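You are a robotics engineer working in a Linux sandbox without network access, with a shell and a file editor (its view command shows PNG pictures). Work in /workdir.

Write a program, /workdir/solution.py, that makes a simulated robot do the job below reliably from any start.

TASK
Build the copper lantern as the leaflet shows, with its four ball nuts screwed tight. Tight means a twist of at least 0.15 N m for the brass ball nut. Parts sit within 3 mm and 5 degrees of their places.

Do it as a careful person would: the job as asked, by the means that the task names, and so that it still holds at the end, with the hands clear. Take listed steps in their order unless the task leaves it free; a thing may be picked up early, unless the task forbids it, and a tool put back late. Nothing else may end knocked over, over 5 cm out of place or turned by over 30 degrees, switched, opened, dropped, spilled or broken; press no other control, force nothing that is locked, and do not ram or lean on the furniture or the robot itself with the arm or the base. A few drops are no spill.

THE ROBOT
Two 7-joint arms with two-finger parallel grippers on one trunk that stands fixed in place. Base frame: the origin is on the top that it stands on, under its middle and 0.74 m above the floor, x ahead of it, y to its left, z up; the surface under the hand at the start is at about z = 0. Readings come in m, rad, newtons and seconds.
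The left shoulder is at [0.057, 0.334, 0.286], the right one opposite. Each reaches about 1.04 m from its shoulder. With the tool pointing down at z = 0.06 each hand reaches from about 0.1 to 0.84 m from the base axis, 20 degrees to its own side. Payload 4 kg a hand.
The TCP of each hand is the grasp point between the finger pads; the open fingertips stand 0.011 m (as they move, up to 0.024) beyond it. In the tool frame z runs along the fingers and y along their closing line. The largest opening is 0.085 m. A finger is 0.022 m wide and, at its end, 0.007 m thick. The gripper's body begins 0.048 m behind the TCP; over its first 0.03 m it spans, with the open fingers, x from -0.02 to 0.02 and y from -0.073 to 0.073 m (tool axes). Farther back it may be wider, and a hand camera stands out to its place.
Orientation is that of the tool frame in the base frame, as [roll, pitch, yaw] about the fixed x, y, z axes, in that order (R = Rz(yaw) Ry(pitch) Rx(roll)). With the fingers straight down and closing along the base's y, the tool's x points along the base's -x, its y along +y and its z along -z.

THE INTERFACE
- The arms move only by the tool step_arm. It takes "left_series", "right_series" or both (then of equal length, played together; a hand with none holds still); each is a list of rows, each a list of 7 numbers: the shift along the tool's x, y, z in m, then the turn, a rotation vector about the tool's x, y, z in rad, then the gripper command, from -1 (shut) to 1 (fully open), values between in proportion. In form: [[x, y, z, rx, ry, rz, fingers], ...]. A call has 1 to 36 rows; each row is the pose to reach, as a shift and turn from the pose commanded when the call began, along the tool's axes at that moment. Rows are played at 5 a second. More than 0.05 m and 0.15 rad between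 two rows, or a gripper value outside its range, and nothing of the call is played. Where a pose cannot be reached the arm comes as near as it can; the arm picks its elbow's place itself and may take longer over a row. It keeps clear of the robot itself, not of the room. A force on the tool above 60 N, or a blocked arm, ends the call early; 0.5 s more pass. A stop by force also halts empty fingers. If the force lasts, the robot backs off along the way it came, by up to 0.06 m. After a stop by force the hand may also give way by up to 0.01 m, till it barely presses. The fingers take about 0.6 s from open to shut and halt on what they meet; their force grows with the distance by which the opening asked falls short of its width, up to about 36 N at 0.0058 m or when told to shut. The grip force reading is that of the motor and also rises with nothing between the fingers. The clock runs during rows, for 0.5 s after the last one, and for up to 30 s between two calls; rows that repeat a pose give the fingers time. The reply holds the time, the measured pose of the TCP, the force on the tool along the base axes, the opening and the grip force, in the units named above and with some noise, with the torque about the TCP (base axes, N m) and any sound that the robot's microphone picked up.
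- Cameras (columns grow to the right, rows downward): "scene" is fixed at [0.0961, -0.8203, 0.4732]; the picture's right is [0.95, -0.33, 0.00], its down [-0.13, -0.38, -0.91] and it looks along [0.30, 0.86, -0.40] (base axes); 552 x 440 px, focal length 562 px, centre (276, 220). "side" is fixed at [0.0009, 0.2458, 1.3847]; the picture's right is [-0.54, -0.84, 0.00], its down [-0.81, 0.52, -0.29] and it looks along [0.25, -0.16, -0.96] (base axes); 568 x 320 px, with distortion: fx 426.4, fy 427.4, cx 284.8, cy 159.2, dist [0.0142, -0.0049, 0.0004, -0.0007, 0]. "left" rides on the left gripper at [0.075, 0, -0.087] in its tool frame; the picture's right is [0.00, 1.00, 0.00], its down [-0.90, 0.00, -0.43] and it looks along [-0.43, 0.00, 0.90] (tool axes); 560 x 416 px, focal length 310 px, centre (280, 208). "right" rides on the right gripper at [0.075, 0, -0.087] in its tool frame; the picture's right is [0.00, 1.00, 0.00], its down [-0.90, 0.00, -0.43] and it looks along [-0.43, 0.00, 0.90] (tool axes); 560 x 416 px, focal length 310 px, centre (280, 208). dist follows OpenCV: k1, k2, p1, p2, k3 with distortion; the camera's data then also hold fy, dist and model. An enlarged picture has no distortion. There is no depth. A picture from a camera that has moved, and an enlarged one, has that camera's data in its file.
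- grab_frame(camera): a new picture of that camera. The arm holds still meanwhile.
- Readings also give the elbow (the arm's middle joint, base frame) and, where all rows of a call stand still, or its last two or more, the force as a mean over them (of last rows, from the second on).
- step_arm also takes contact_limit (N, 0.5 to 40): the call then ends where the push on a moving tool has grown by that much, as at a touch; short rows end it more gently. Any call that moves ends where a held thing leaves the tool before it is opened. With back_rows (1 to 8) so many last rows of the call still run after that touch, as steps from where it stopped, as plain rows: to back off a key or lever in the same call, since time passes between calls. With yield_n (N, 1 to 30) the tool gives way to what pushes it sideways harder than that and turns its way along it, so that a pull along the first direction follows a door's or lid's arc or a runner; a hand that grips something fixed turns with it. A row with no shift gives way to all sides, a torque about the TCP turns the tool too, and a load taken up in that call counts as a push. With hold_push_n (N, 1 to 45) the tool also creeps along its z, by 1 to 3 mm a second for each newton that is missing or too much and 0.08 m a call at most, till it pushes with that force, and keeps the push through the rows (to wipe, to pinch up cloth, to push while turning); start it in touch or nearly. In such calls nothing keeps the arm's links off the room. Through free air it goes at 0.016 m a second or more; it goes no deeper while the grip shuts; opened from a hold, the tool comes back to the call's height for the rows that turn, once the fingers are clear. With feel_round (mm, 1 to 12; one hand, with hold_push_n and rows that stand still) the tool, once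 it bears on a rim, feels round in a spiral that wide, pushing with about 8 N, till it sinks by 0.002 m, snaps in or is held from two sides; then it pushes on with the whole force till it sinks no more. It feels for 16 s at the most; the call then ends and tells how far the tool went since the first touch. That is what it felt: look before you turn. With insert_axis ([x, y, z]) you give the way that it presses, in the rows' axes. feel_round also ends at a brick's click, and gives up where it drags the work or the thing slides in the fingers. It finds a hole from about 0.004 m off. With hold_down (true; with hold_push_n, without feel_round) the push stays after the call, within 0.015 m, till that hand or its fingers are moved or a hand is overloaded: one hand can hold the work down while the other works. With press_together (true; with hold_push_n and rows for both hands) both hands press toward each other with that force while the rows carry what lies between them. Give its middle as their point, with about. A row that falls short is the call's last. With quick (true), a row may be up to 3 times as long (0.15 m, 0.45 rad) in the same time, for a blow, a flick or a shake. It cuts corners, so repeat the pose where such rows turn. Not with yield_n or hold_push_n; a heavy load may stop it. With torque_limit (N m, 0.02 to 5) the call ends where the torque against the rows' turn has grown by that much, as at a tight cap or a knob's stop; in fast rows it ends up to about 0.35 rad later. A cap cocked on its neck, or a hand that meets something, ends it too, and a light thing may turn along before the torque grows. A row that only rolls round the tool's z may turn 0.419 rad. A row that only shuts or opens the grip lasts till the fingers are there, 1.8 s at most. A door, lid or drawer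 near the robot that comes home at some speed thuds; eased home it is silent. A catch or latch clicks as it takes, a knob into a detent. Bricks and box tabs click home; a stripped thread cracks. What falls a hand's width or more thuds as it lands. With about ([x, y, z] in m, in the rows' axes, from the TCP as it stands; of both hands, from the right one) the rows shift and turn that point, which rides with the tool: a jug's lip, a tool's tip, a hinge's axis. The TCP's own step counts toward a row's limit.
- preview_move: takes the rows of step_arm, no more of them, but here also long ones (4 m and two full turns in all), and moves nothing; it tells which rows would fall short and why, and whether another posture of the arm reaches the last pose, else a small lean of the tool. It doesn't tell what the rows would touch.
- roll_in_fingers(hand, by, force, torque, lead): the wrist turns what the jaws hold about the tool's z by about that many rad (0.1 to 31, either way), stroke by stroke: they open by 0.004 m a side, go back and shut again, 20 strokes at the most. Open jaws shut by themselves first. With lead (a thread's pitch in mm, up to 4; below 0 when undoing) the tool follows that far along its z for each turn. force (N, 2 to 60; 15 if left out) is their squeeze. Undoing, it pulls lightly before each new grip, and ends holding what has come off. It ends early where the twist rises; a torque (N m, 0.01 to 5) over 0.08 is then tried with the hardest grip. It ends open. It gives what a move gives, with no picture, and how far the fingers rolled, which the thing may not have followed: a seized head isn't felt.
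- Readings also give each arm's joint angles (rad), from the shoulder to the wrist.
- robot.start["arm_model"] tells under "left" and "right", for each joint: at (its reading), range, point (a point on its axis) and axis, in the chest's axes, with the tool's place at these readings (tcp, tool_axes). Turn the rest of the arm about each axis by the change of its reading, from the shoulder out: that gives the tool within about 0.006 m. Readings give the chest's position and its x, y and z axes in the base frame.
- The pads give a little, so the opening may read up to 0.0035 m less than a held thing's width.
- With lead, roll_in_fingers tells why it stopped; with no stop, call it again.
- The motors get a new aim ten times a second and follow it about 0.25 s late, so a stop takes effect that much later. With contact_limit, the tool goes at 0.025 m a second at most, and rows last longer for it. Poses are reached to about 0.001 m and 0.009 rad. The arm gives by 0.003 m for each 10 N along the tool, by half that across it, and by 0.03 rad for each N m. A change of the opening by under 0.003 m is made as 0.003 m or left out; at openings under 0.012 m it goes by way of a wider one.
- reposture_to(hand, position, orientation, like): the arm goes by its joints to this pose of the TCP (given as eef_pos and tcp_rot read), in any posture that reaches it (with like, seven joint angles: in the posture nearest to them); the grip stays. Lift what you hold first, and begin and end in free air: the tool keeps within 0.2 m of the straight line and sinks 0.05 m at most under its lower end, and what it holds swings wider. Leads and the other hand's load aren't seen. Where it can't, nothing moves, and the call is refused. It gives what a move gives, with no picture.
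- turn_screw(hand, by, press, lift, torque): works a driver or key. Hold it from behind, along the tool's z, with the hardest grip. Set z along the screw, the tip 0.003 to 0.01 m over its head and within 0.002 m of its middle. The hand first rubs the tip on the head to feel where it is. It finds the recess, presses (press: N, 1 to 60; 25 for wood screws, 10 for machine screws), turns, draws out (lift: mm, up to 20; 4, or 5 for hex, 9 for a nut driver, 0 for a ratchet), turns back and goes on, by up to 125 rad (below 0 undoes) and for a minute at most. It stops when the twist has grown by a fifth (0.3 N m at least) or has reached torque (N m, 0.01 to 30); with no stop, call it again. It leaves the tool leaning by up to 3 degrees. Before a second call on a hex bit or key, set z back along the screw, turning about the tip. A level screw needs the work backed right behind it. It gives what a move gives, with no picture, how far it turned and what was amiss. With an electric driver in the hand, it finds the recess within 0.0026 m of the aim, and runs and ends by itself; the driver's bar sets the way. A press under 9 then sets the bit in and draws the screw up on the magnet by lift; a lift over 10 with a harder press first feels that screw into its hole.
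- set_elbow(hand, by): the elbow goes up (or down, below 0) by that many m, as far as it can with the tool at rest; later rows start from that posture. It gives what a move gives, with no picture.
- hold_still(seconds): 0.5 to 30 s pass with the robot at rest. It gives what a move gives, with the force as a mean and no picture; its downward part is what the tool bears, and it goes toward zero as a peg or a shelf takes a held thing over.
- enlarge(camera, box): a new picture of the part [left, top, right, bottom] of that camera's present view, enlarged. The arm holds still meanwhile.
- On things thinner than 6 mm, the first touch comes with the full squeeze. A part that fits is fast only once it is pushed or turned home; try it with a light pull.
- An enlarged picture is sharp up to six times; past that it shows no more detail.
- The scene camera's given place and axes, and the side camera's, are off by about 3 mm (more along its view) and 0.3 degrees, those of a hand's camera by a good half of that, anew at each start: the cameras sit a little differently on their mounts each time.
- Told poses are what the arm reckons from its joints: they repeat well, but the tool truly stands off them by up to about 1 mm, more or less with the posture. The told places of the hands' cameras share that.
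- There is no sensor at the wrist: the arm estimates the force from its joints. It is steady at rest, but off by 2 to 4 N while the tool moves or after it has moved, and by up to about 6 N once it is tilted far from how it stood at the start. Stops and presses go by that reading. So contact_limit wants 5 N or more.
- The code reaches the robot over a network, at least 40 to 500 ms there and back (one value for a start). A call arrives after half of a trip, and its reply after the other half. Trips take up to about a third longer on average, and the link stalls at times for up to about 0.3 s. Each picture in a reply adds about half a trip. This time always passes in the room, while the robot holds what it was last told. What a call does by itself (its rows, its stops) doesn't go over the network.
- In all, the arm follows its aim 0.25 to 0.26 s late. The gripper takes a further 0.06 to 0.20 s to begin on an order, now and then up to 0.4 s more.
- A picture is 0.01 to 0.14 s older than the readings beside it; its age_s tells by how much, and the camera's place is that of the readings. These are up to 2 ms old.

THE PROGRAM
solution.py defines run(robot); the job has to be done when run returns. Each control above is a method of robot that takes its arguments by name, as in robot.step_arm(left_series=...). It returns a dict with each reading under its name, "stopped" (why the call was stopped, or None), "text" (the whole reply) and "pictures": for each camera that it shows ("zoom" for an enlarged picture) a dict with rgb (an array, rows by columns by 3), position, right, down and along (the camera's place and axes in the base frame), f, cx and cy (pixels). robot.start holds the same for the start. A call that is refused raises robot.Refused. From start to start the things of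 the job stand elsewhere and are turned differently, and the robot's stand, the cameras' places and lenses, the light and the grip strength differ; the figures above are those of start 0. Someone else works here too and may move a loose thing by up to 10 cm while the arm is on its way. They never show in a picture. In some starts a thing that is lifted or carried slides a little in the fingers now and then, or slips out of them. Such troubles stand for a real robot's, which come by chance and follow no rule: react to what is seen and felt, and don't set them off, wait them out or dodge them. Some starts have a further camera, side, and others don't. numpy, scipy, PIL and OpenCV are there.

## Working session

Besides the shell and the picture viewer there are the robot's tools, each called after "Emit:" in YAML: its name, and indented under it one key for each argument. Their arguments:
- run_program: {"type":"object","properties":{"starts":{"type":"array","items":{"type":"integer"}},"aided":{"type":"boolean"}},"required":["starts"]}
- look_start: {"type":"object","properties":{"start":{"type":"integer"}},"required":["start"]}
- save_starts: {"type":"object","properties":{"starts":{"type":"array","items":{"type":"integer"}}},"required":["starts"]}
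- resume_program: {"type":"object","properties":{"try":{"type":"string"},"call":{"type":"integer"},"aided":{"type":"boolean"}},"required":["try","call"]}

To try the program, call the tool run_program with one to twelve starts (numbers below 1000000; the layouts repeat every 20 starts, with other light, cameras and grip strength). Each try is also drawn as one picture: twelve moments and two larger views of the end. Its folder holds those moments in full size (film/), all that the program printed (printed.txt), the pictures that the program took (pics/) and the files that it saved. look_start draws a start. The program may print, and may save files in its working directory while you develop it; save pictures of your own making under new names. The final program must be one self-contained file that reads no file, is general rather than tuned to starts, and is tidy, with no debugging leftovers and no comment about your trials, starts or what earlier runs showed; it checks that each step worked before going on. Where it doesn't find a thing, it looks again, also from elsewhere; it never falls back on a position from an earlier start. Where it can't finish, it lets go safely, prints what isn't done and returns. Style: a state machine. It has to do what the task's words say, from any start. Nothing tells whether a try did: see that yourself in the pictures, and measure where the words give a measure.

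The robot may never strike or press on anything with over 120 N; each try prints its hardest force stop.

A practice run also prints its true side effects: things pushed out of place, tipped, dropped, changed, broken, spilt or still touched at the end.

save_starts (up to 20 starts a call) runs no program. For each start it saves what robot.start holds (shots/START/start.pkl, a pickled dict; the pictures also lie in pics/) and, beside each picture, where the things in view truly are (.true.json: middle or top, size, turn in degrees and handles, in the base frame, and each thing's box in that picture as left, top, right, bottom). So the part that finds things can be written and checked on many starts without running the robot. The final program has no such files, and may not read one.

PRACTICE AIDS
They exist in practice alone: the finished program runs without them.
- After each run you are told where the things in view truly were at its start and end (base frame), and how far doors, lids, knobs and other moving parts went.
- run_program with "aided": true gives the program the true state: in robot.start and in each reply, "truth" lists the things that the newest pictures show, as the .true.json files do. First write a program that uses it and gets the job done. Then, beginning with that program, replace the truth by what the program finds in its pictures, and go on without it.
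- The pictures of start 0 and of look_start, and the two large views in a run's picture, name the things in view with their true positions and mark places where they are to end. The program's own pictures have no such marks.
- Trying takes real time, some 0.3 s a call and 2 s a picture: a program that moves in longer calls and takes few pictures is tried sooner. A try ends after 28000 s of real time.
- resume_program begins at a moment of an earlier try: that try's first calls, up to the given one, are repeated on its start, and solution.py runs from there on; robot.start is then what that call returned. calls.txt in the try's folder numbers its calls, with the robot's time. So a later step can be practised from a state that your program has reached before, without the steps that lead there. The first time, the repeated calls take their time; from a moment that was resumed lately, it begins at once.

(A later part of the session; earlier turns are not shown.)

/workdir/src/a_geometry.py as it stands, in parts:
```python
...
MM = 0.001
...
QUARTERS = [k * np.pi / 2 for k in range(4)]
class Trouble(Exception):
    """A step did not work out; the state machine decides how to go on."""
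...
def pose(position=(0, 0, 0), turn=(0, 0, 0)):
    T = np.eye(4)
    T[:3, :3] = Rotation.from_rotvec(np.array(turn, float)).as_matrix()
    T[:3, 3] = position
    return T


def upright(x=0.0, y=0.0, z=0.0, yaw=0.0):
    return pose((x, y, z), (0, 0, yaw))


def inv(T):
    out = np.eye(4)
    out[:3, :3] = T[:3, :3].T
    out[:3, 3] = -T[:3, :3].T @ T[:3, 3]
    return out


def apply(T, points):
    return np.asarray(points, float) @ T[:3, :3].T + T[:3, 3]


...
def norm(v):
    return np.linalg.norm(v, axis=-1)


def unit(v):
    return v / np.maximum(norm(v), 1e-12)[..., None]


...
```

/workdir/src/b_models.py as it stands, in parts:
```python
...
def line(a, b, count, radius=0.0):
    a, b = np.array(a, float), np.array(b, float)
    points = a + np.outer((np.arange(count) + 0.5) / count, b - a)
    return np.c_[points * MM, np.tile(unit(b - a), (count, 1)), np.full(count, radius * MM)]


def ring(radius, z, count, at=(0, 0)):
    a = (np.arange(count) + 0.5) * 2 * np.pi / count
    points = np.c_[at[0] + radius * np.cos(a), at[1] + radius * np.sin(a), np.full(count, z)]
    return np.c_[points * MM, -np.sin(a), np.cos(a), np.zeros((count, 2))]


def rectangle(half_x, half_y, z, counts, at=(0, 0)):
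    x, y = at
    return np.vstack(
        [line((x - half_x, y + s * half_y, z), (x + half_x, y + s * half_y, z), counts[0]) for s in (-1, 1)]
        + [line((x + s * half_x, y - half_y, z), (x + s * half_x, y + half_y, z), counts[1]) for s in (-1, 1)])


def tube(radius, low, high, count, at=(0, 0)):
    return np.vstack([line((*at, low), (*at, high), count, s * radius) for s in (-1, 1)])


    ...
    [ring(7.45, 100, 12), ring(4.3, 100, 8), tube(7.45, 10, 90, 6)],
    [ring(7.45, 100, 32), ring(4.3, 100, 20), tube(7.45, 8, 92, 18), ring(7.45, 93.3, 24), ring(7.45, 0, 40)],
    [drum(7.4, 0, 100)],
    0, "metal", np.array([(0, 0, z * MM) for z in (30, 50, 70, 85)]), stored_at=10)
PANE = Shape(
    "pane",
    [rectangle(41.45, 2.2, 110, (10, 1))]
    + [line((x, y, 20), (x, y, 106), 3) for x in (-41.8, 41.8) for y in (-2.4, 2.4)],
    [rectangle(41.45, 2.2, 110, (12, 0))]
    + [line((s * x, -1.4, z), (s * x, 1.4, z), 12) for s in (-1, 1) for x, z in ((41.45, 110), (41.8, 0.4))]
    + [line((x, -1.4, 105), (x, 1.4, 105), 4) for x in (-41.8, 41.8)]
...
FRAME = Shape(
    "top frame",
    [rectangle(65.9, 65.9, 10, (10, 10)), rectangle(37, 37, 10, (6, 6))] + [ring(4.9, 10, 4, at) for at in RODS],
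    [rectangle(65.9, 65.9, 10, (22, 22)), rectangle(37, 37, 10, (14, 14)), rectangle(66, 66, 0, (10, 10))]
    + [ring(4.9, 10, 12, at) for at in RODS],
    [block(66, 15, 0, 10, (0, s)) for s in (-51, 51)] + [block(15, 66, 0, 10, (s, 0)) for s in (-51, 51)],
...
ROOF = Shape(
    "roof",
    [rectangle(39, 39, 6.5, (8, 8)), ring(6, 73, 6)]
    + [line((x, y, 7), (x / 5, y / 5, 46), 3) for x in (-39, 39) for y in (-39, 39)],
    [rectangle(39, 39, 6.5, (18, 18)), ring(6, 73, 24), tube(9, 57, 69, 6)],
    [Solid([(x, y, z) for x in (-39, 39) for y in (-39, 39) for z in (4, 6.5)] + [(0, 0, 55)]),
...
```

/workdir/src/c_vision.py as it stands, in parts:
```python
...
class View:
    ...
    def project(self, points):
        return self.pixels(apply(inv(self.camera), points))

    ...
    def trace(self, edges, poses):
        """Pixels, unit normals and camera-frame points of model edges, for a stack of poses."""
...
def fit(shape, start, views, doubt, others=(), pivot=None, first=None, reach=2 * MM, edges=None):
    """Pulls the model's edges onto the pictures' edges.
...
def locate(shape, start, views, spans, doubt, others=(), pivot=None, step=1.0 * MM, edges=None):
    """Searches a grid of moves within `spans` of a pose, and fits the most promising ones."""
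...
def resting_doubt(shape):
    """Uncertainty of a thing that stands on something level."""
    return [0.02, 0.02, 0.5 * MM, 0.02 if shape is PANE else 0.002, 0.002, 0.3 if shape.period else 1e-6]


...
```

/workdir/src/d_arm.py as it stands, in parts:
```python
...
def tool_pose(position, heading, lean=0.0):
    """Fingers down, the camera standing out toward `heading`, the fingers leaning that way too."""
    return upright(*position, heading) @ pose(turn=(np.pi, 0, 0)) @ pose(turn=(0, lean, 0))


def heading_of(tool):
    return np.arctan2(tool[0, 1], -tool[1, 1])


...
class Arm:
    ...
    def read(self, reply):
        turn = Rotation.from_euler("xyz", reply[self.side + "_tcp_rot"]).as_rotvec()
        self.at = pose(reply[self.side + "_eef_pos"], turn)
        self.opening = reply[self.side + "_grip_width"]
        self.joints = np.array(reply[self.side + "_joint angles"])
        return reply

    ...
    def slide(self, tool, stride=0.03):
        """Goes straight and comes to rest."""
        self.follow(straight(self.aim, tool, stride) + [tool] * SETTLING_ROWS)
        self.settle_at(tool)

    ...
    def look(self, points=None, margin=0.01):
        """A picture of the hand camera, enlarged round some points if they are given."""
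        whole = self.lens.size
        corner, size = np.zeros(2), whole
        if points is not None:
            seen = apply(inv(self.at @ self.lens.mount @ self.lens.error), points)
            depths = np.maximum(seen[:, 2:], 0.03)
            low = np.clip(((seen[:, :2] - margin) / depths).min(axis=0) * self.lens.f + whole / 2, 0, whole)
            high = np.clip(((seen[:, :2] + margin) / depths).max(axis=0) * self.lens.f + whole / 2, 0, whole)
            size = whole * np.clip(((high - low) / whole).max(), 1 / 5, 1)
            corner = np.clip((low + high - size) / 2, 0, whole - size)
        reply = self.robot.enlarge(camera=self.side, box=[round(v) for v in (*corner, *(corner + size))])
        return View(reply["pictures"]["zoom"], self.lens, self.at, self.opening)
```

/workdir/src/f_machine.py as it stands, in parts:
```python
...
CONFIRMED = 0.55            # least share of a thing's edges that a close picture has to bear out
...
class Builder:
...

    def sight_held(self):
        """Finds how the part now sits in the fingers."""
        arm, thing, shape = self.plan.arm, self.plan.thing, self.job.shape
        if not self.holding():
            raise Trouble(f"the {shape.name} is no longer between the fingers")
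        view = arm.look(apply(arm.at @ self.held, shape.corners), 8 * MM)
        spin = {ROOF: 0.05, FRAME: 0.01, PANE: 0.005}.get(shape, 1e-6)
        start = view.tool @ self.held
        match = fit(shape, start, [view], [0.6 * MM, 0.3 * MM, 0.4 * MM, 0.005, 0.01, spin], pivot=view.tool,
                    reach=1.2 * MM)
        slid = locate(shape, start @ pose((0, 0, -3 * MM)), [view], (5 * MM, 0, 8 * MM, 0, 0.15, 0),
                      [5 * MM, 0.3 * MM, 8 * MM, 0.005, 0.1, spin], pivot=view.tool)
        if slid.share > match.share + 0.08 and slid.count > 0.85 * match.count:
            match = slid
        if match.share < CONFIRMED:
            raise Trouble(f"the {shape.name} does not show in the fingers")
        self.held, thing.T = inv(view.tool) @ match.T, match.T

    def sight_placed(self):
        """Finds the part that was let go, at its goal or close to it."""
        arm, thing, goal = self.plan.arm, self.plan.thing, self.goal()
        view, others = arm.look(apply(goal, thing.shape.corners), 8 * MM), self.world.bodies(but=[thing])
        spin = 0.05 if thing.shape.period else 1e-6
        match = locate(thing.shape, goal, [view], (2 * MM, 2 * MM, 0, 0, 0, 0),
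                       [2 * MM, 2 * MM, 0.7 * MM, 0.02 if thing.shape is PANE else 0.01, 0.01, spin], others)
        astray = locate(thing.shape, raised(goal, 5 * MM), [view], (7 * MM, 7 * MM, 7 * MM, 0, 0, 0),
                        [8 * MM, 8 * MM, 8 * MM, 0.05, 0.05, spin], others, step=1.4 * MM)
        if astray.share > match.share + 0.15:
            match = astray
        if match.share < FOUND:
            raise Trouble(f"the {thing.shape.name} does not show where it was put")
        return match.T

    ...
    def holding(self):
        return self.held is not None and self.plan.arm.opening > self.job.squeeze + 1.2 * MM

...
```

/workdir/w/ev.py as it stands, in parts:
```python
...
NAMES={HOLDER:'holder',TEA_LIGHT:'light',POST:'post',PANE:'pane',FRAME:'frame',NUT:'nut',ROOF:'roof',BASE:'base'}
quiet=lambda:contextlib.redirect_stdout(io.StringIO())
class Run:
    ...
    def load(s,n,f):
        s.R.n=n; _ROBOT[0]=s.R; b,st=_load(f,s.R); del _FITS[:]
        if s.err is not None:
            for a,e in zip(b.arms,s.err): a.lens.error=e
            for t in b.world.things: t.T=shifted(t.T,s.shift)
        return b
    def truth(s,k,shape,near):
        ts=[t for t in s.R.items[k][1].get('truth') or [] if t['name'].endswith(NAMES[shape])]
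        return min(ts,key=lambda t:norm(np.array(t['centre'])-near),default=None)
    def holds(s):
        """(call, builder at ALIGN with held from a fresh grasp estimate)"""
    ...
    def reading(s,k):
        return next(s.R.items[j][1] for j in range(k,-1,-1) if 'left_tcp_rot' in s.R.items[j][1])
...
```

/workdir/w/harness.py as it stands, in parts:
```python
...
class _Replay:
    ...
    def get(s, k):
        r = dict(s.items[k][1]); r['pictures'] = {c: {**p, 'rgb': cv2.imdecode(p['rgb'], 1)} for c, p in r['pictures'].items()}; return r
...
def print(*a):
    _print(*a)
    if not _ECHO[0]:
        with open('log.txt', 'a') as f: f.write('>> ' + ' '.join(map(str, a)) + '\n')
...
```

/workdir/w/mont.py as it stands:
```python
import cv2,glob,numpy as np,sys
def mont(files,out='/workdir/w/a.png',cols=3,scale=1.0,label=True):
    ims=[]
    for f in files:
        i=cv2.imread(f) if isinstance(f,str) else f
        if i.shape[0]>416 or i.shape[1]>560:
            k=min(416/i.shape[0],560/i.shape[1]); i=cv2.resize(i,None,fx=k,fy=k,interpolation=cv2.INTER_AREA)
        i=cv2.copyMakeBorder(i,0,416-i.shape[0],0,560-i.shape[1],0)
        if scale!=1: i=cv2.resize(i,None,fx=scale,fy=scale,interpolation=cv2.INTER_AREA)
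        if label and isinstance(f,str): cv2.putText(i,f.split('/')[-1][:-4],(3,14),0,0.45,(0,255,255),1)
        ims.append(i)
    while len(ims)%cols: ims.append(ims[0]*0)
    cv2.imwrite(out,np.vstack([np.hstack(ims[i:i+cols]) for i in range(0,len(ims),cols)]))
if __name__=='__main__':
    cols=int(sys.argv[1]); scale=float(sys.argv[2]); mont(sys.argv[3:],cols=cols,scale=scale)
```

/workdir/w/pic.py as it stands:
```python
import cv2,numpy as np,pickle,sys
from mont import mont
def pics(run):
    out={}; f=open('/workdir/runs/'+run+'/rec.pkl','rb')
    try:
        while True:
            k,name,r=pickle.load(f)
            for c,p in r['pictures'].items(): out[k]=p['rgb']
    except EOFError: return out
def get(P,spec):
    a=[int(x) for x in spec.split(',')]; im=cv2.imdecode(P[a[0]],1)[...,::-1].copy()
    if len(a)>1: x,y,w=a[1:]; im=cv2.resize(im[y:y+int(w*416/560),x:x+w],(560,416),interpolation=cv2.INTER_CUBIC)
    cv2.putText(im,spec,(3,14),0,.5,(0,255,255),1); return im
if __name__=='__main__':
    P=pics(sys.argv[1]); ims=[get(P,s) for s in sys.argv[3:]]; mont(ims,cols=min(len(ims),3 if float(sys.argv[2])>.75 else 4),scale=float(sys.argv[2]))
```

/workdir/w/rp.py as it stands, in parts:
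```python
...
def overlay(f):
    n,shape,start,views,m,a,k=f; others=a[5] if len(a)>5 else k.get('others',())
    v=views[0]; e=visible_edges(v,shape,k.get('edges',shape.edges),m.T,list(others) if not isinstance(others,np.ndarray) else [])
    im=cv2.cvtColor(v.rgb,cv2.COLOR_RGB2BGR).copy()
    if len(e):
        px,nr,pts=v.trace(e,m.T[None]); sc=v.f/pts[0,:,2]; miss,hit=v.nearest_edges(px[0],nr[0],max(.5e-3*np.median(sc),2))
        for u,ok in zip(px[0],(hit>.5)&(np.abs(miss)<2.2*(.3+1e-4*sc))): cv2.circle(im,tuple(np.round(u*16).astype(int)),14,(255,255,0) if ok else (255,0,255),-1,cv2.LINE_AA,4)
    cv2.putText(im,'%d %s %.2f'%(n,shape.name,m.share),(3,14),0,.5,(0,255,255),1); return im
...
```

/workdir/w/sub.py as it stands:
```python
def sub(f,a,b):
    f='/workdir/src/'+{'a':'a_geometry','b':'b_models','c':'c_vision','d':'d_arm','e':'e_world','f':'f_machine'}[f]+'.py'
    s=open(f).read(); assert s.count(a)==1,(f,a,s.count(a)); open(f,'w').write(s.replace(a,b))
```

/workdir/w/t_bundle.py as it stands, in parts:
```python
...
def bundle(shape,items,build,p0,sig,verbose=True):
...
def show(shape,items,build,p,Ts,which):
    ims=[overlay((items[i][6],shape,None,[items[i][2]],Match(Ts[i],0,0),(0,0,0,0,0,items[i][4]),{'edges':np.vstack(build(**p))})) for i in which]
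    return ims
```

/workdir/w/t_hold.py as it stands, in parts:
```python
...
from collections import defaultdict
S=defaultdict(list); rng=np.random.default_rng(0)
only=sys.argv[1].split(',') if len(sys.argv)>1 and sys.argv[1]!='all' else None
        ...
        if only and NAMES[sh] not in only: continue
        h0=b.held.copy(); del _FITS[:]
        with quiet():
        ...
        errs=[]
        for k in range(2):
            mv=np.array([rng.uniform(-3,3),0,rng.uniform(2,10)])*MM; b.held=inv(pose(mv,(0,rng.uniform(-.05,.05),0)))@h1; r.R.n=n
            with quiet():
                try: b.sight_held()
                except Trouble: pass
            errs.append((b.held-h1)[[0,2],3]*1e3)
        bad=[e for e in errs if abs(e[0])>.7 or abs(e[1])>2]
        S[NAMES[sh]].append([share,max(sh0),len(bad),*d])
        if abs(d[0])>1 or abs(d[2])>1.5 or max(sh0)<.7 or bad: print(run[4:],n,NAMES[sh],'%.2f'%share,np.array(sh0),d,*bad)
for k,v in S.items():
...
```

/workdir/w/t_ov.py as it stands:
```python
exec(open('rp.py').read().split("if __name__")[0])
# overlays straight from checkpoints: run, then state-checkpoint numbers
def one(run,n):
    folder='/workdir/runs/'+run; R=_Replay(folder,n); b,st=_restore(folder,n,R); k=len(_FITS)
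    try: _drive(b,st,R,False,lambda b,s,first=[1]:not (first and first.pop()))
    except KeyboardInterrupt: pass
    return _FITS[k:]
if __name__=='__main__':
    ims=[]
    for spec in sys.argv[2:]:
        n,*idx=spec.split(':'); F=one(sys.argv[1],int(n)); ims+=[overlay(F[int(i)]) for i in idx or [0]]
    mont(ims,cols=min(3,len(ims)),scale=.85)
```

```bash
cd /workdir/w; python3 - <<'E'
from sub import sub
s=open('../src/f_machine.py').read()
old=s[s.index('    def sight_held(self):'):s.index('    def sight_placed(self):')]
sub('f',old,'''    def sight_held(self):
        """Finds how the part now sits in the fingers. Only edges that run across the picture show a slide."""
        arm, thing, shape = self.plan.arm, self.plan.thing, self.job.shape
        if not self.holding():
            raise Trouble(f"the {shape.name} is no longer between the fingers")
        start = arm.at @ self.held
        view = arm.look(apply(start, shape.corners), 8 * MM)
        across = shape.edges[np.abs(view.trace(shape.edges, start[None])[1][0, :, 1]) > 0.5]
        spin = {ROOF: 0.05, FRAME: 0.01, PANE: 0.005}.get(shape, 1e-6)
        doubt = [0.6 * MM, 0.3 * MM, 0.4 * MM, 0.005, 0.01, spin]
        pivot = tool_pose(arm.at[:3, 3], heading_of(arm.at))
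        firm = fit(shape, start, [view], doubt, pivot=pivot, reach=1.2 * MM, edges=across)
        slid = locate(shape, start @ pose((0, 0, -5 * MM)), [view], (3 * MM, 0, 8 * MM, 0, 0.03, 0),
                      [2 * MM, 0.3 * MM, 8 * MM, 0.005, 0.015, spin], pivot=pivot, step=0.7 * MM, edges=across)
        match = fit(shape, (slid if slid.share > firm.share + 0.12 else firm).T, [view], doubt, pivot=pivot,
                    reach=0.7 * MM)
        if match.share < CONFIRMED:
            raise Trouble(f"the {shape.name} does not show in the fingers")
        self.held, thing.T = inv(view.tool) @ match.T, match.T

''')
t=open('t_hold.py').read()
t=t.replace("mv=np.array([rng.uniform(-3,3),0,rng.uniform(2,10)])*MM; b.held=inv(pose(mv,(0,rng.uniform(-.05,.05),0)))@h1","mv=np.array([rng.uniform(-2,2),0,0])*MM-h1[:3,2]*rng.uniform(2,10)*MM; b.held=inv(pose(mv,(0,rng.uniform(-.02,.02),0)))@h1")
t=t.replace("errs.append((b.held-h1)[[0,2],3]*1e3)","errs.append(np.r_[(b.held-h1)[[0,2],3]*1e3,mv[2]*1e3,[f[4].share for f in _FITS[-3:]]])")
open('t_hold.py','w').write(t)
E
time python3 t_hold.py all | cut -c1-220
```

```text
start0 167 post 0.96 [0.96 0.97 0.94] [ 0.05 -0.19 -0.04  2.28  3.98 -0.02] [-2.31  0.69  5.07  0.31  0.95  0.91] [-3.11  0.93  7.48  0.36  0.97  0.89]
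start0 362 pane 0.80 [0.83 0.82 0.9 ] [ 0.33  0.02 -0.43 -0.9   0.4  -1.25] [ 0.56 -3.09  3.2   0.71  0.83  0.8 ]
start0 394 pane 0.68 [0.83 0.85 0.9 ] [ 1.37  0.12  0.15 -1.21  8.7  -0.64] [ 0.72 -4.34  3.59  1.    1.    0.97] [ 0.72 -4.35  4.39  0.63  1.    0.97]
start1 102 light 0.96 [0.98 1.   0.95] [-0.31  0.16  0.75 -0.57  9.98  0.02] [-0.91  2.5   5.84  0.07  1.    0.94]
start1 126 post 0.95 [0.98 0.98 0.99] [ 0.12  0.34  0.03 -4.34  4.35 -0.03] [-2.41  0.84  9.39  0.49  0.99  0.91]
start1 154 post 0.94 [0.98 0.98 0.96] [ 0.45  0.41 -0.14 -5.45  5.64  0.01] [-2.46  0.67  7.86  0.48  0.98  0.93] [-2.47  0.71  7.75  0.49  0.98  0.93]
start1 208 post 0.98 [0.95 0.95 0.96] [ 0.21  0.23  0.19 -2.85  2.01 -0.01] [-2.4   0.78  5.44  0.44  0.94  0.92]
start1 235 pane 0.94 [0.75 0.75 0.86] [ 0.01 -0.13 -0.25  1.11  2.33 -0.36] [-0.87  5.19  3.81  0.5   0.78  0.85]
start1 290 pane 0.60 [0.26 0.82 0.89] [ 5.17  0.05  4.55  1.26 21.07  0.4 ] [-1.94  5.45  6.48  0.54  0.75  0.85] [-1.21  0.55  8.54  0.43  0.72  0.83]
start2 83 light 0.95 [0.96 0.96 0.92] [ 0.21  0.05  0.17 -0.72  0.8  -0.13] [-0.73  1.65  5.25  0.23  0.96  0.92]
start2 260 pane 0.98 [0.56 0.94 0.95] [ 1.82 -0.16  0.28  1.62 -4.24  0.03]
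start2 309 pane 0.80 [0.54 0.7  0.82] [-0.49 -0.1   1.25  1.16 15.15 -0.09] [ 0.93 -5.83  2.71  0.65  0.86  0.89] [ 0.93 -5.83  2.05  0.69  0.86  0.9 ]
start2 383 pane 0.95 [0.6  0.7  0.77] [-0.14 -0.02 -0.04  0.3  -2.85  0.02] [-1.73  0.96  6.82  0.29  0.65  0.81] [ 1.01 -6.04  6.    0.67  0.7   0.83]
start2 422 pane 0.89 [0.68 0.73 0.83] [ 0.29 -0.02 -0.41  0.11  0.98  0.29] [ 0.65 -2.92  5.1   0.79  0.76  0.86] [ 0.63 -2.89  2.7   0.78  0.73  0.86]
start2 463 pane 0.92 [0.64 0.66 0.81] [-0.16 -0.1   0.04  1.   -0.42  0.46] [-8.05  3.59  5.78  0.19  0.67  0.71] [-0.45 -3.92  9.32  0.13  0.75  0.86]
start3 118 post 0.95 [0.92 0.97 0.92] [-0.14  0.1   0.09 -1.02  2.03 -0.  ] [-2.27  0.76  6.63  0.42  0.96  0.91] [-2.28  0.76  5.91  0.49  0.96  0.93]
start3 175 post 0.95 [0.95 0.97 0.94] [-0.33 -0.22 -0.09  3.27  4.98  0.  ] [-2.39  0.81  9.31  0.55  0.97  0.92] [-2.39  0.81  5.05  0.46  0.97  0.92]
start3 231 pane 0.96 [0.91 1.   0.97] [-0.06  0.11 -0.02 -1.51  1.03 -1.54] [-0.95  0.43  8.31  0.6   1.    1.  ] [-0.94  0.43  8.37  0.5   1.    1.  ]
start3 286 pane 0.98 [1. 1. 1.] [-0.29 -0.15 -0.12  0.96 -1.83 -0.57] [ 0.41 -9.07  8.69  0.92  1.    0.87]
start3 370 pane 0.83 [0.58 1.   0.98] [ 1.63 -0.1   8.07 -0.91  1.37 -1.61]
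start4 79 light 0.98 [1.   1.   0.99] [-0.19 -0.01  0.93 -5.43 33.58 -0.07] [-0.95  2.37  4.62  0.33  1.    0.99] [-0.95  2.37  4.9   0.31  1.    0.99]
start4 130 post 0.93 [0.92 0.95 0.93] [ 0.43  0.16  0.18 -2.13  3.04 -0.01] [-2.44  0.95  6.45  0.54  0.97  0.93] [-2.58  0.99  2.1   0.54  0.95  0.93]
start4 156 post 0.91 [0.93 0.96 0.92] [ 0.48  0.29 -0.02 -4.14  4.46 -0.02] [-2.34  0.77  7.17  0.4   0.94  0.93]
start4 181 post 0.94 [0.89 0.88 0.91] [ 0.29  0.31  0.09 -4.66  4.44 -0.02] [-2.19  0.64  9.94  0.42  0.88  0.87] [-2.19  0.65  6.72  0.42  0.88  0.87]
start4 270 pane 0.94 [0.85 0.96 0.88] [ 1.25  0.03 -0.58  1.33 10.23  1.56]
start5 107 post 0.93 [0.89 0.9  0.92] [ 0.29 -0.3   0.02  3.43  3.89 -0.02] [-2.59  0.97  6.68  0.38  0.9   0.87] [-2.3   0.8   5.7   0.29  0.9   0.9 ]
start5 153 post 0.87 [0.91 0.91 0.9 ] [ 0.45  0.21  0.03 -3.6   4.59  0.  ] [-2.35  0.72  8.73  0.36  0.91  0.8 ] [-2.36  0.73  4.07  0.45  0.91  0.8 ]
start5 232 pane 0.98 [0.83 0.85 0.91] [-0.42 -0.13 -0.16  0.66 -1.49 -1.56] [-0.64  4.1   7.09  0.64  0.84  0.92] [-0.65  4.12  3.53  0.43  0.85  0.92]
start5 316 pane 0.99 [0.97 0.97 0.98] [ 0.04 -0.07 -0.22  0.11 -1.47 -0.97] [ 1.45 -8.55  8.19  0.94  0.97  0.95]
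start6 216 post 0.93 [0.95 0.95 0.94] [ 0.2   0.25  0.3  -3.33  3.49  0.01] [-3.01  0.96  7.85  0.47  0.96  0.91] [-3.03  1.02  5.58  0.44  0.96  0.92]
start6 333 pane 0.93 [0.83 0.77 0.88] [-0.19  0.17  0.04 -2.66 -5.26 -0.62] [ 1.09 -0.75  2.61  0.74  0.84  0.81] [ 1.05 -0.49  8.46  0.35  0.83  0.88]
start7 88 light 1.00 [1.   1.   0.99] [ -0.12   0.13  -0.15 -11.1    2.76   0.03] [-1.34  3.55  6.71  0.07  1.    0.95]
start7 220 pane 0.91 [0.73 0.97 0.96] [-3.16  0.2   1.7  -0.2  -1.51  2.32] [ 0.44 -2.55  5.42  0.82  1.    0.95]
start7 376 pane 0.81 [0.74 0.74 0.75] [ 0.25  0.04  0.2  -0.21  7.15  0.4 ] [ 0.38 -2.55  3.94  0.71  0.74  0.77]
holder 8 grasp share [0.85 0.85 0.94] held [0.9  0.92 0.94] bad 0.0 median [ 0.07  0.04 -0.03 -0.44  0.09 -0.  ] mad [0.16 0.08 0.09 1.86 1.05 0.01]
light 10 grasp share [0.91 0.93 0.97] held [0.96 0.98 0.99] bad 5.0 median [-0.01  0.02  0.01 -0.65  3.49  0.  ] mad [0.2  0.04 0.25 4.51 5.41 0.04]
post 32 grasp share [0.87 0.91 0.94] held [0.91 0.92 0.96] bad 21.0 median [ 0.19  0.11  0.14 -1.65  3.97  0.  ] mad [0.27 0.27 0.16 3.65 1.12 0.01]
pane 36 grasp share [0.6  0.81 0.94] held [0.75 0.83 0.96] bad 24.0 median [ 0.18 -0.   -0.05  0.22  0.83 -0.44] mad [0.44 0.15 0.24 1.36 3.31 0.77]
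frame 4 grasp share [0.85 0.86 0.9 ] held [0.92 0.93 0.95] bad 0.0 median [ 0.39  0.04 -0.7   4.29  8.89  0.55] mad [0.19 0.07 0.2  1.05 0.52 1.85]
nut 15 grasp share [0.81 0.88 0.95] held [0.87 0.88 0.92] bad 0.0 median [-0.    0.   -0.03 -0.02  1.64  0.  ] mad [0.21 0.04 0.25 2.1  3.35 0.01]
roof 1 grasp share [0.83 0.83 0.83] held [0.88 0.88 0.88] bad 0.0 median [-0.12 -0.29  0.06  2.84  3.2   5.3 ] mad [0. 0. 0. 0. 0. 0.]
real	0m25.471s
user	0m25.064s
sys	0m0.512s
```

```bash
cd /workdir/w; cat > t2.py <<'E'
exec(open('ev.py').read())
ims=[]
for s,k in [(3,286),(5,316),(2,422),(2,463),(1,235),(7,220),(0,167),(4,79)]:
    r=Run('012_start%d'%s)
    for n,b,share in r.holds():
        if n!=k: continue
        with quiet(): b.sight_held()
        f=_FITS[-1]; im=overlay(f); raw=f[3][0].rgb[...,::-1]; x=int(f[3][0].project(f[4].T[:3,3])[0]); w=38 if b.job.shape is PANE else 50
        ims.append(cv2.resize(np.hstack([raw[:,x-w:x+w],im[:,x-w:x+w]]),None,fx=2,fy=2,interpolation=cv2.INTER_CUBIC)); print(f[3][0].f)
W=sum(i.shape[1] for i in ims[:4]); cv2.imwrite('a.png',np.hstack(ims[:5])); cv2.imwrite('b.png',np.hstack(ims[5:]))
E
python3 t2.py
```

```text
402.9
426.4
425.4
423.3
430.6
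424.1
714.2
969.3
```

View /workdir/w/a.png

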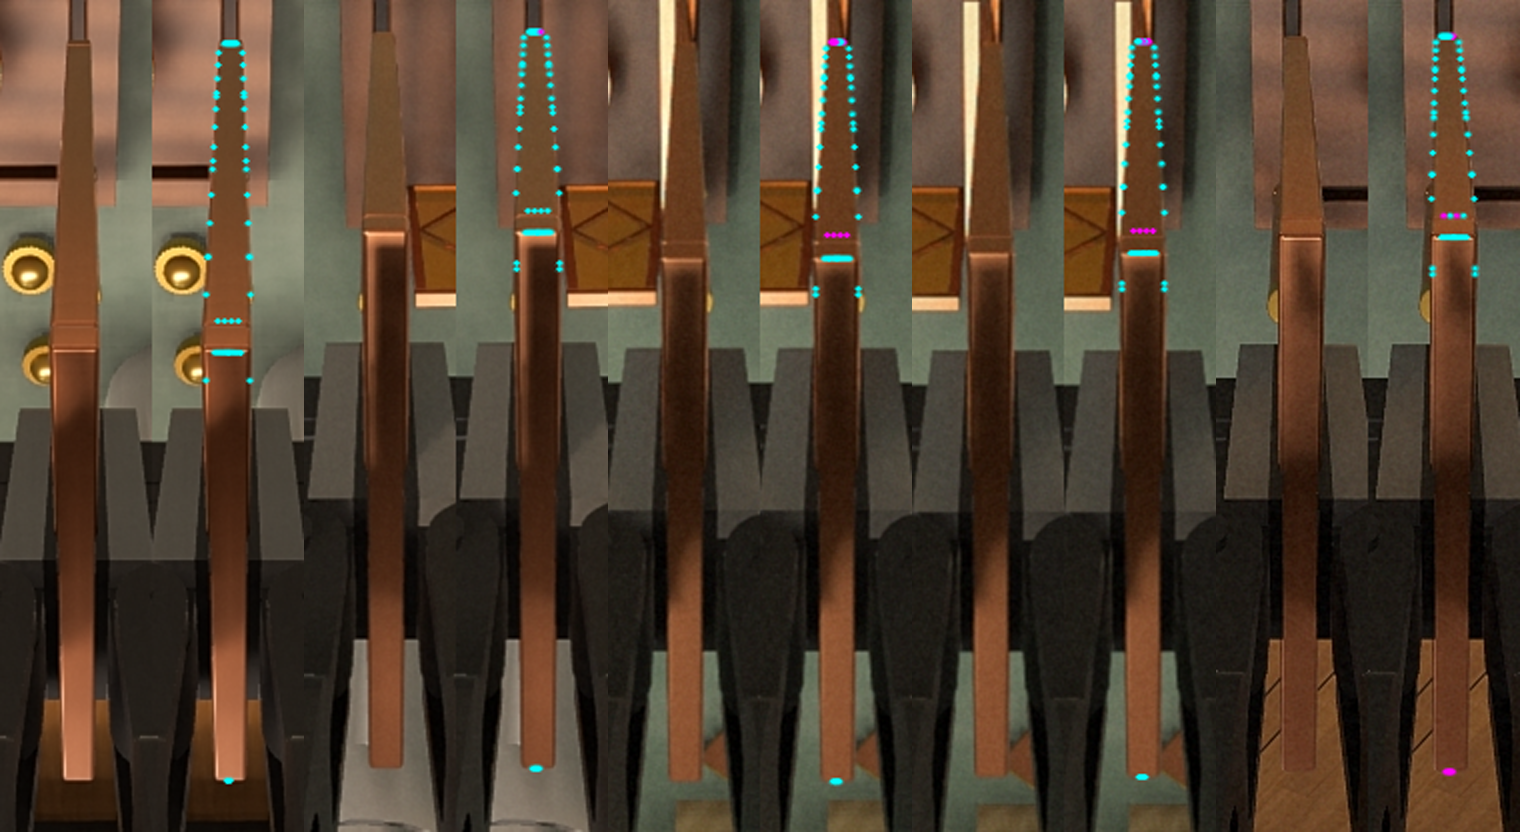

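View /workdir/w/b.png

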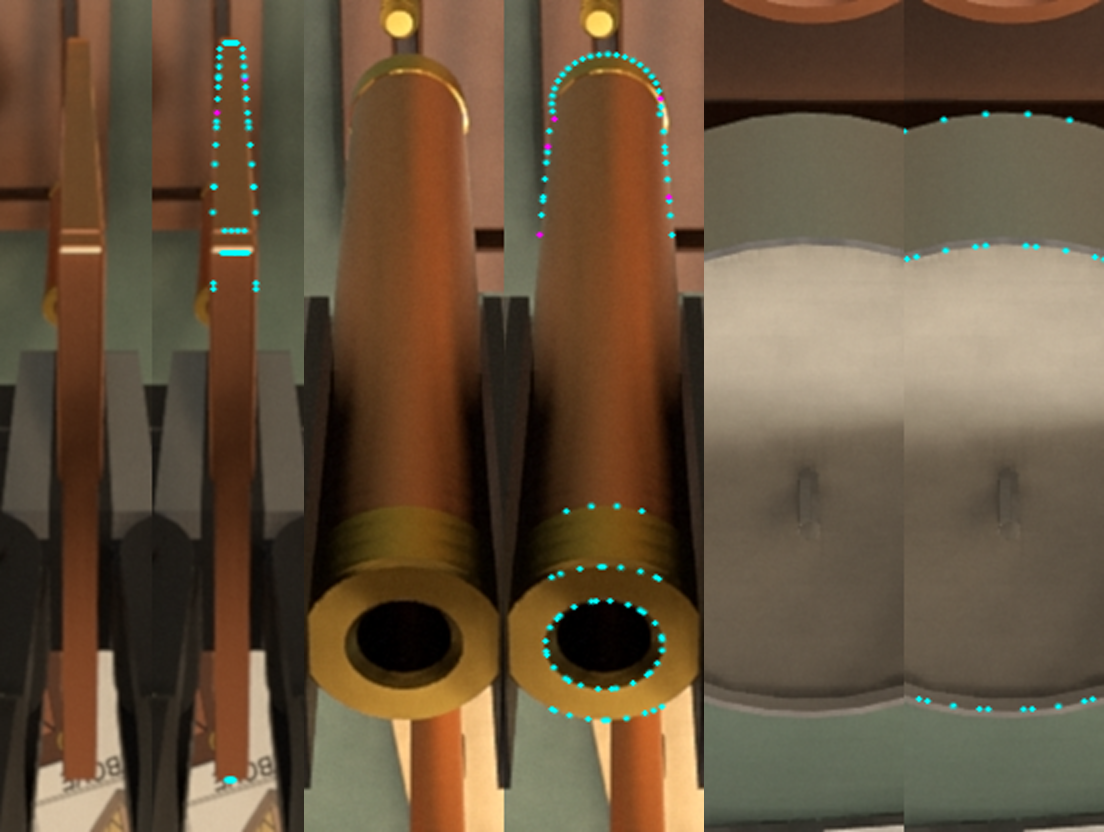

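```bash
cd /workdir/w; python3 - <<'E'
from sub import sub
sub('b',"ring(7.45, 93.3, 24), ring(7.45, 0, 40)],","ring(7.45, 93.3, 24),\n     ring(7.45, 7, 32), ring(7.45, 0, 40)],")
sub('b',"line((s * x, -1.4, z), (s * x, 1.4, z), 12)","line((s * x, -1.2, z), (s * x, 1.2, z), 12)")
sub('d','self.at, self.opening)','self.at, max(self.opening, 7 * MM))')
t=open('t_hold.py').read()
t=t.replace("        errs=[]\n","        errs=[]; A=b.plan.arm.at; t=r.truth(n+1,sh,apply(A@h1,sh.middle)); tv=np.array([(A[:3,:3].T@(apply(A@h,sh.middle)-t['centre']))[[0,2]]*1e3 for h in (h0,h1)]).ravel() if t else np.zeros(4); TV[NAMES[sh]].append(tv)\n").replace("S=defaultdict(list);","S=defaultdict(list); TV=defaultdict(list);")
t=t.replace("np.array(sh0),d,*bad)","np.array(sh0),d[[0,2,4]],'vs truth',tv.round(1),*[e[:3].round(1) for e in bad])").replace("rng.uniform(2,10)","rng.uniform(2,10)*(-1 if sh is PANE else 1)")
t+="for k,v in TV.items(): print(k,'vs truth mean',np.mean(v,0),'sd',np.std(v,0))\n"
open('t_hold.py','w').write(t)
sub('f',"start @ pose((0, 0, -5 * MM)), [view], (3 * MM, 0, 8 * MM,","start @ pose((0, 0, (5 if shape is PANE and FLIP[0] else -5) * MM)), [view], (3 * MM, 0, 8 * MM,")
t=open('t_hold.py').read().replace("        for k in range(2):\n","        for k in range(2):\n            FLIP[0]=True\n").replace("h0=b.held.copy();","FLIP=[False]; h0=b.held.copy();"); open('t_hold.py','w').write(t)
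E
time python3 t_hold.py pane,post | cut -c1-200
```

```text
start0 394 pane 0.69 [0.72 0.78 0.83] [1.36 0.18 8.77] vs truth [-1.6  4.6 -0.7  4.7] [ 0.7 -4.4 -8.7] [ 0.7 -4.5 -9. ]
start1 290 pane 0.58 [0.38 0.63 0.76] [ 4.52  9.07 29.83] vs truth [-5.8  3.4 -2.9 12.5] [ 2.6 -1.3 -7.9] [-1.6  3.  -2.9]
start2 260 pane 0.98 [0.67 0.99 0.98] [0.96 5.8  6.75] vs truth [-0.4 -6.2  0.2 -0.4]
start2 309 pane 0.80 [0.46 0.72 0.83] [ -2.91  -3.1  -19.03] vs truth [-0.6  3.6 -2.4  0.5] [ 3.4 -1.4 -3.8] [ 3.3 -1.5 -6.7]
start2 359 pane 0.91 [0.99 0.99 1.  ] [-0.02  0.1   0.65] vs truth [ 0.  -1.  -0.  -0.9] [-1.2  0.5 -8.5]
start2 422 pane 0.89 [0.73 0.78 0.84] [ 0.3  -0.4   1.09] vs truth [ 0.5 -0.1  0.7 -0.5] [ 0.6 -3.  -9.3]
start2 463 pane 0.92 [0.69 0.78 0.83] [-0.16  0.04 -0.43] vs truth [ 0.7 -0.7  0.5 -0.7] [-1.3  0.7 -4.2]
start3 231 pane 0.96 [0.95 1.   0.97] [-0.07 -0.01  1.04] vs truth [ 0.1  0.1 -0.1  0.1] [-1.   0.4 -4. ] [-1.   0.4 -7.7]
start3 286 pane 0.98 [1. 1. 1.] [-0.29 -0.1  -1.81] vs truth [ 0.1  0.4 -0.1  0.3] [-0.8  0.5 -2.7] [-0.9  0.5 -2. ]
start3 370 pane 0.83 [0.63 1.   0.99] [1.63 8.08 1.37] vs truth [-1.4 -8.1  0.2  0. ]
start4 270 pane 0.94 [0.83 0.95 0.86] [ 1.28 -0.59 10.65] vs truth [-1.3  0.3 -0.6 -0.3]
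start5 232 pane 0.98 [0.81 0.79 0.89] [-0.42 -0.13 -1.42] vs truth [ 0.1 -0.  -0.2 -0.2] [-1.3  7.4 -7.5]
start6 333 pane 0.91 [0.81 0.89 0.88] [ 0.28 -0.08  1.45] vs truth [-0.8 -0.2 -0.6 -0.2] [-1.   0.5 -9.9] [-1.   0.5 -6.7]
start6 391 pane 0.83 [0.9  1.   0.92] [ 0.13  0.02 -0.74] vs truth [-1.   0.5 -0.8  0.5] [-0.9  0.4 -4.5] [-0.9  0.4 -4.7]
start7 220 pane 0.91 [0.78 1.   0.97] [-3.16  1.64 -1.68] vs truth [ 3.1 -0.6  0.   1. ]
post 32 grasp share [0.84 0.89 0.93] held [0.86 0.9  0.93] bad 0.0 median [ 0.09  0.11  0.22 -1.67  3.71  0.  ] mad [0.21 0.24 0.12 3.45 1.19 0.01]
pane 36 grasp share [0.58 0.81 0.94] held [0.76 0.83 0.97] bad 18.0 median [ 0.16  0.   -0.08  0.18  0.95 -0.39] mad [0.34 0.15 0.23 1.42 3.19 0.72]
post vs truth mean [ 0.13 -0.09  0.01  0.13] sd [0.56 0.28 0.5  0.25]
pane vs truth mean [-0.32 -0.11 -0.2   0.38] sd [1.23 2.07 0.78 2.24]
real	0m19.260s
user	0m19.209s
sys	0m0.244s
```

```bash
cd /workdir/w; python3 - <<'E'
from sub import sub
sub('f',"start @ pose((0, 0, (5 if shape is PANE and FLIP[0] else -5) * MM))","start @ pose((0, 0, -5 * MM))")
E
cat t_bundle.py | head -60; python3 pic.py 012_start5 .8 518 549 553 558 565 570
```

```text
exec(open('rp.py').read().split("if __name__")[0])
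import io,contextlib
def collect(runs):
    """(shape, kind, view, T, others, group)"""
    out=[]
    for run in runs:
        folder='/workdir/runs/'+run; g=0
        for f in sorted(glob.glob(folder+'/ck/*.pkl')):
            n,st=os.path.basename(f)[:-4].split('_',1); n=int(n)
            if st=='APPROACH': g+=1
            if st not in('APPROACH','GRASP','ALIGN','CHECK'): continue
            R=_Replay(folder,n) if not 'R' in dir() or R.folder!=folder else R; R.folder=folder; R.n=n
            b,s=_load(f,R); _ROBOT[0]=R; k=len(_FITS)
            with contextlib.redirect_stdout(io.StringIO()):
                try: b.step(s)
                except (KeyboardInterrupt,Exception): pass
            F=[x for x in _FITS[k:] if x[1].name!='lantern']
            if F:
                n,shape,start,views,m,a,kw=F[0]; others=a[5] if len(a)>5 else ()
                v=views[0]; v.fields={}
                out.append((shape.name,st,v,m.T,others,(run,g),n))
            del _FITS[:]
    return out
def bundle(shape,items,build,p0,sig,verbose=True):
    names=list(p0); p=np.array([p0[k] for k in names],float); ps=np.array([sig.get(k,1.0) for k in names]); pstart=p.copy()
    Ts=[it[3].copy() for it in items]; N=len(items); P=len(p)
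    for width in (1.5,1.2,.9,.6,.5,.4,.4):
        E=[np.vstack(build(**dict(zip(names,p+1e-3*np.eye(P+1)[k,1:])))) for k in range(P+1)]
        H=np.zeros((P+6*N,)*2); gr=np.zeros(P+6*N); rms=[]
        def add(J,r,idx): H[np.ix_(idx,idx)]+=J.T@J; gr[idx]+=J.T@r
        for i,(nm,st,v,_,others,g,n) in enumerate(items):
            T=Ts[i]; vis=v.unhidden(v.trace(E[0],T[None])[2][0],[(shape.solids,T,-.6e-3)]+list(others))
            if vis.sum()<6: print("none visible",n); rms.append(0); H[P+6*i:P+6*i+6,P+6*i:P+6*i+6]+=np.eye(6); continue
            px,nr,pts=v.trace(E[0][vis],moved_about(pose(T[:3,3]),np.vstack([np.zeros(6),np.eye(6)*1e-5]),T))
            sc=v.f/pts[0,:,2]; miss,hit=v.nearest_edges(px[0],nr[0],max(width*1e-3*np.median(sc),2))
            J=np.c_[np.array([((v.trace(E[k][vis],T[None])[0][0]-px[0])*nr[0]).sum(1)/1e-3 for k in range(1,P+1)]).T,((px[1:]-px[0])*nr[0]).sum(2).T/1e-5*1e-3]
            noise=.3+1e-4*sc; w=np.sqrt(hit/(1+(miss/np.maximum(.4*width*1e-3*sc,noise))**2)/noise**2*min(1,60/len(miss)))
            idx=np.r_[np.arange(P),P+6*i+np.arange(6)]; add(J*w[:,None],miss*w,idx); rms.append((hit*(np.abs(miss)<2.2*noise)).mean())
            own=P+6*i+np.arange(6); tilt=np.cross(T[:3,2],UP)*1e3
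            s=np.array([50.,50,50,*[{"ALIGN":5,"CHECK":4}.get(st,2)]*2,300 if shape.period else .01]); r=np.r_[0,0,0,tilt[:2],0]
            if st in('APPROACH','GRASP'): s[2]=.4; r[2]=(shape.stored_at*(T[2,3]>.003)-T[2,3])*1e3
            A=np.eye(6)
            if shape is PANE: A[3:,3:]=level(T)[:3,:3].T; r=A@r; s[3]=25
            add(np.diag(1/s)@A,r/s,own)
            if st=='GRASP' and i and items[i-1][1]=='APPROACH':
                s=np.array([.3,.3,.3,1.5,1.5,2]); d=np.r_[(Ts[i-1]-T)[:3,3],T[:3,:3]@turn_of(inv(T)@Ts[i-1])]*1e3
                if not shape.period: s[5]=1e5
                add(np.c_[-np.diag(1/s),np.diag(1/s)],d/s,np.r_[own-6,own])
        add(np.diag(1/ps),(pstart-p)/ps,np.arange(P))
        x=np.linalg.solve(H,gr); p+=x[:P]
        for i in range(N): Ts[i]=moved_about(pose(Ts[i][:3,3]),x[None,P+6*i:P+6*i+6]*1e-3,Ts[i])[0]
    sd=np.sqrt(np.diag(np.linalg.inv(H))[:P])
    print(shape.name,' '.join('%s=%.2f(%.2f)'%z for z in zip(names,p,sd)))
    if verbose: print('  '+' | '.join('%s z%.1f t%.0f s%.2f'%(it[1][:2],T[2,3]*1e3,tilt_of(T)*1e3,s) for it,T,s in zip(items,Ts,rms)))
    return dict(zip(names,p)),Ts
def show(shape,items,build,p,Ts,which):
    ims=[overlay((items[i][6],shape,None,[items[i][2]],Match(Ts[i],0,0),(0,0,0,0,0,items[i][4]),{'edges':np.vstack(build(**p))})) for i in which]
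    return ims
```

View /workdir/w/a.png

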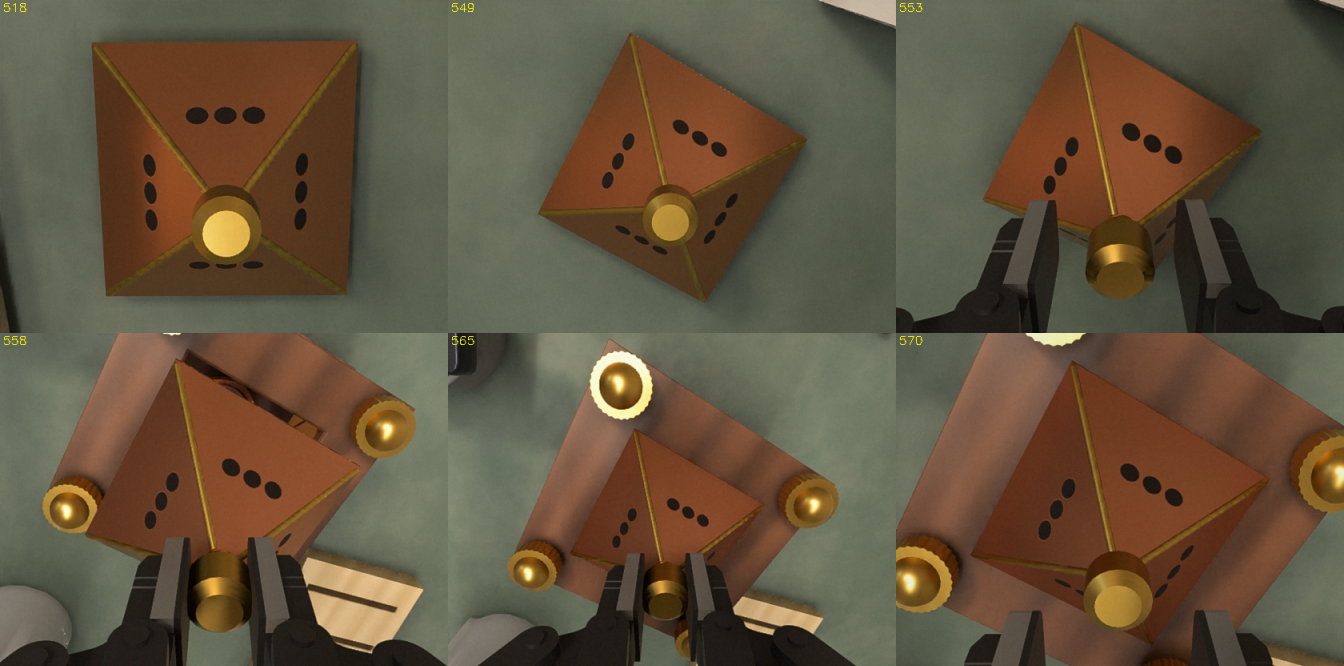

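```bash
cd /workdir/w; cat > t2.py <<'E'
exec(open('ev.py').read()); exec(open('t_bundle.py').read().split('\n',1)[1])
r=Run('012_start5'); items=[]
for k,st in [(518,'APPROACH'),(549,'APPROACH'),(553,'GRASP'),(558,'ALIGN'),(565,'ALIGN'),(570,'CHECK')]:
    n,_,f=[c for c in r.cks if c[0]<k][-1]; b=r.load(n,f); arm=b.plan.arm; arm.read(r.reading(k)); r.R.n=k-1; v=arm.look()
    t=r.truth(k,ROOF,np.zeros(3)); T=upright(*t['centre'][:2],t['foot_top_z'][0],np.radians(t['yaw']))
    with quiet(): m=locate(ROOF,T,[v],(.002,.002,0,0,0,.02),resting_doubt(ROOF))
    items.append(('roof',st,v,m.T,[],0,k))
def vents(x,z,s,rad,slope):
    out=[]
    for a in QUARTERS:
        for y in (-s,0,s):
            T=upright(yaw=a)@pose((x*MM,y*MM,z*MM),(0,slope,0)); e=ring(rad,0,8); out.append(np.c_[apply(T,e[:,:3]),e[:,3:6]@T[:3,:3].T,e[:,6]])
    return out
def build(w,ze,rt,rk,zk,zl,x,z,s,rad,slope):
    return [rectangle(w,w,ze,(18,18)),ring(rt,73,24),tube(rk,58,68,6),ring(rk,zk,24),ring(rk,zl,24)]+vents(x,z,s,rad,slope/10)
v=items[0][2]; T=items[0][3]
def ray(v,u): c=v.camera; return c[:3,3],c[:3,:3]@np.r_[(np.array(u)-v.centre)/v.f,1]
def tri(obs):
    A=np.zeros((3,3)); B=np.zeros(3)
    for i,u in obs:
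        o,d=ray(items[i][2],np.array(u)/.8); Ti=inv(items[i][3]); o=apply(Ti,o); d=unit(Ti[:3,:3]@d); P=np.eye(3)-np.outer(d,d); A+=P; B+=P@o
    return np.linalg.solve(A,B)*1e3
print(tri([(1,(700-448,138)),(2,(1152-896,143))]),tri([(1,(680-448,127)),(2,(1131-896,131))]))
p=tri([(1,(700-448,138)),(2,(1152-896,143))])
p0=dict(w=39,ze=6.5,rt=6,rk=9,zk=69,zl=56,x=norm(p[:2]),z=p[2],s=8,rad=3,slope=9)
P,Ts=bundle(ROOF,items,build,p0,dict(ze=2,zk=2,zl=2,x=2,z=2))
mont(show(ROOF,items,build,P,Ts,range(6)),cols=3,scale=.8)
E
python3 t2.py
```

```text
[ -0.04 -21.93  29.69] [  7.92 -21.75  28.9 ]
roof w=39.17(0.06) ze=8.07(0.22) rt=6.00(0.03) rk=8.99(0.03) zk=69.91(0.10) zl=57.85(0.17) x=21.94(0.03) z=29.82(0.14) s=8.03(0.04) rad=3.08(0.03) slope=9.05(0.14)
  AP z0.0 t1 s0.99 | AP z0.1 t1 s0.98 | GR z0.4 t1 s0.97 | AL z174.4 t7 s0.95 | AL z129.4 t1 s0.95 | CH z129.5 t2 s0.97
```

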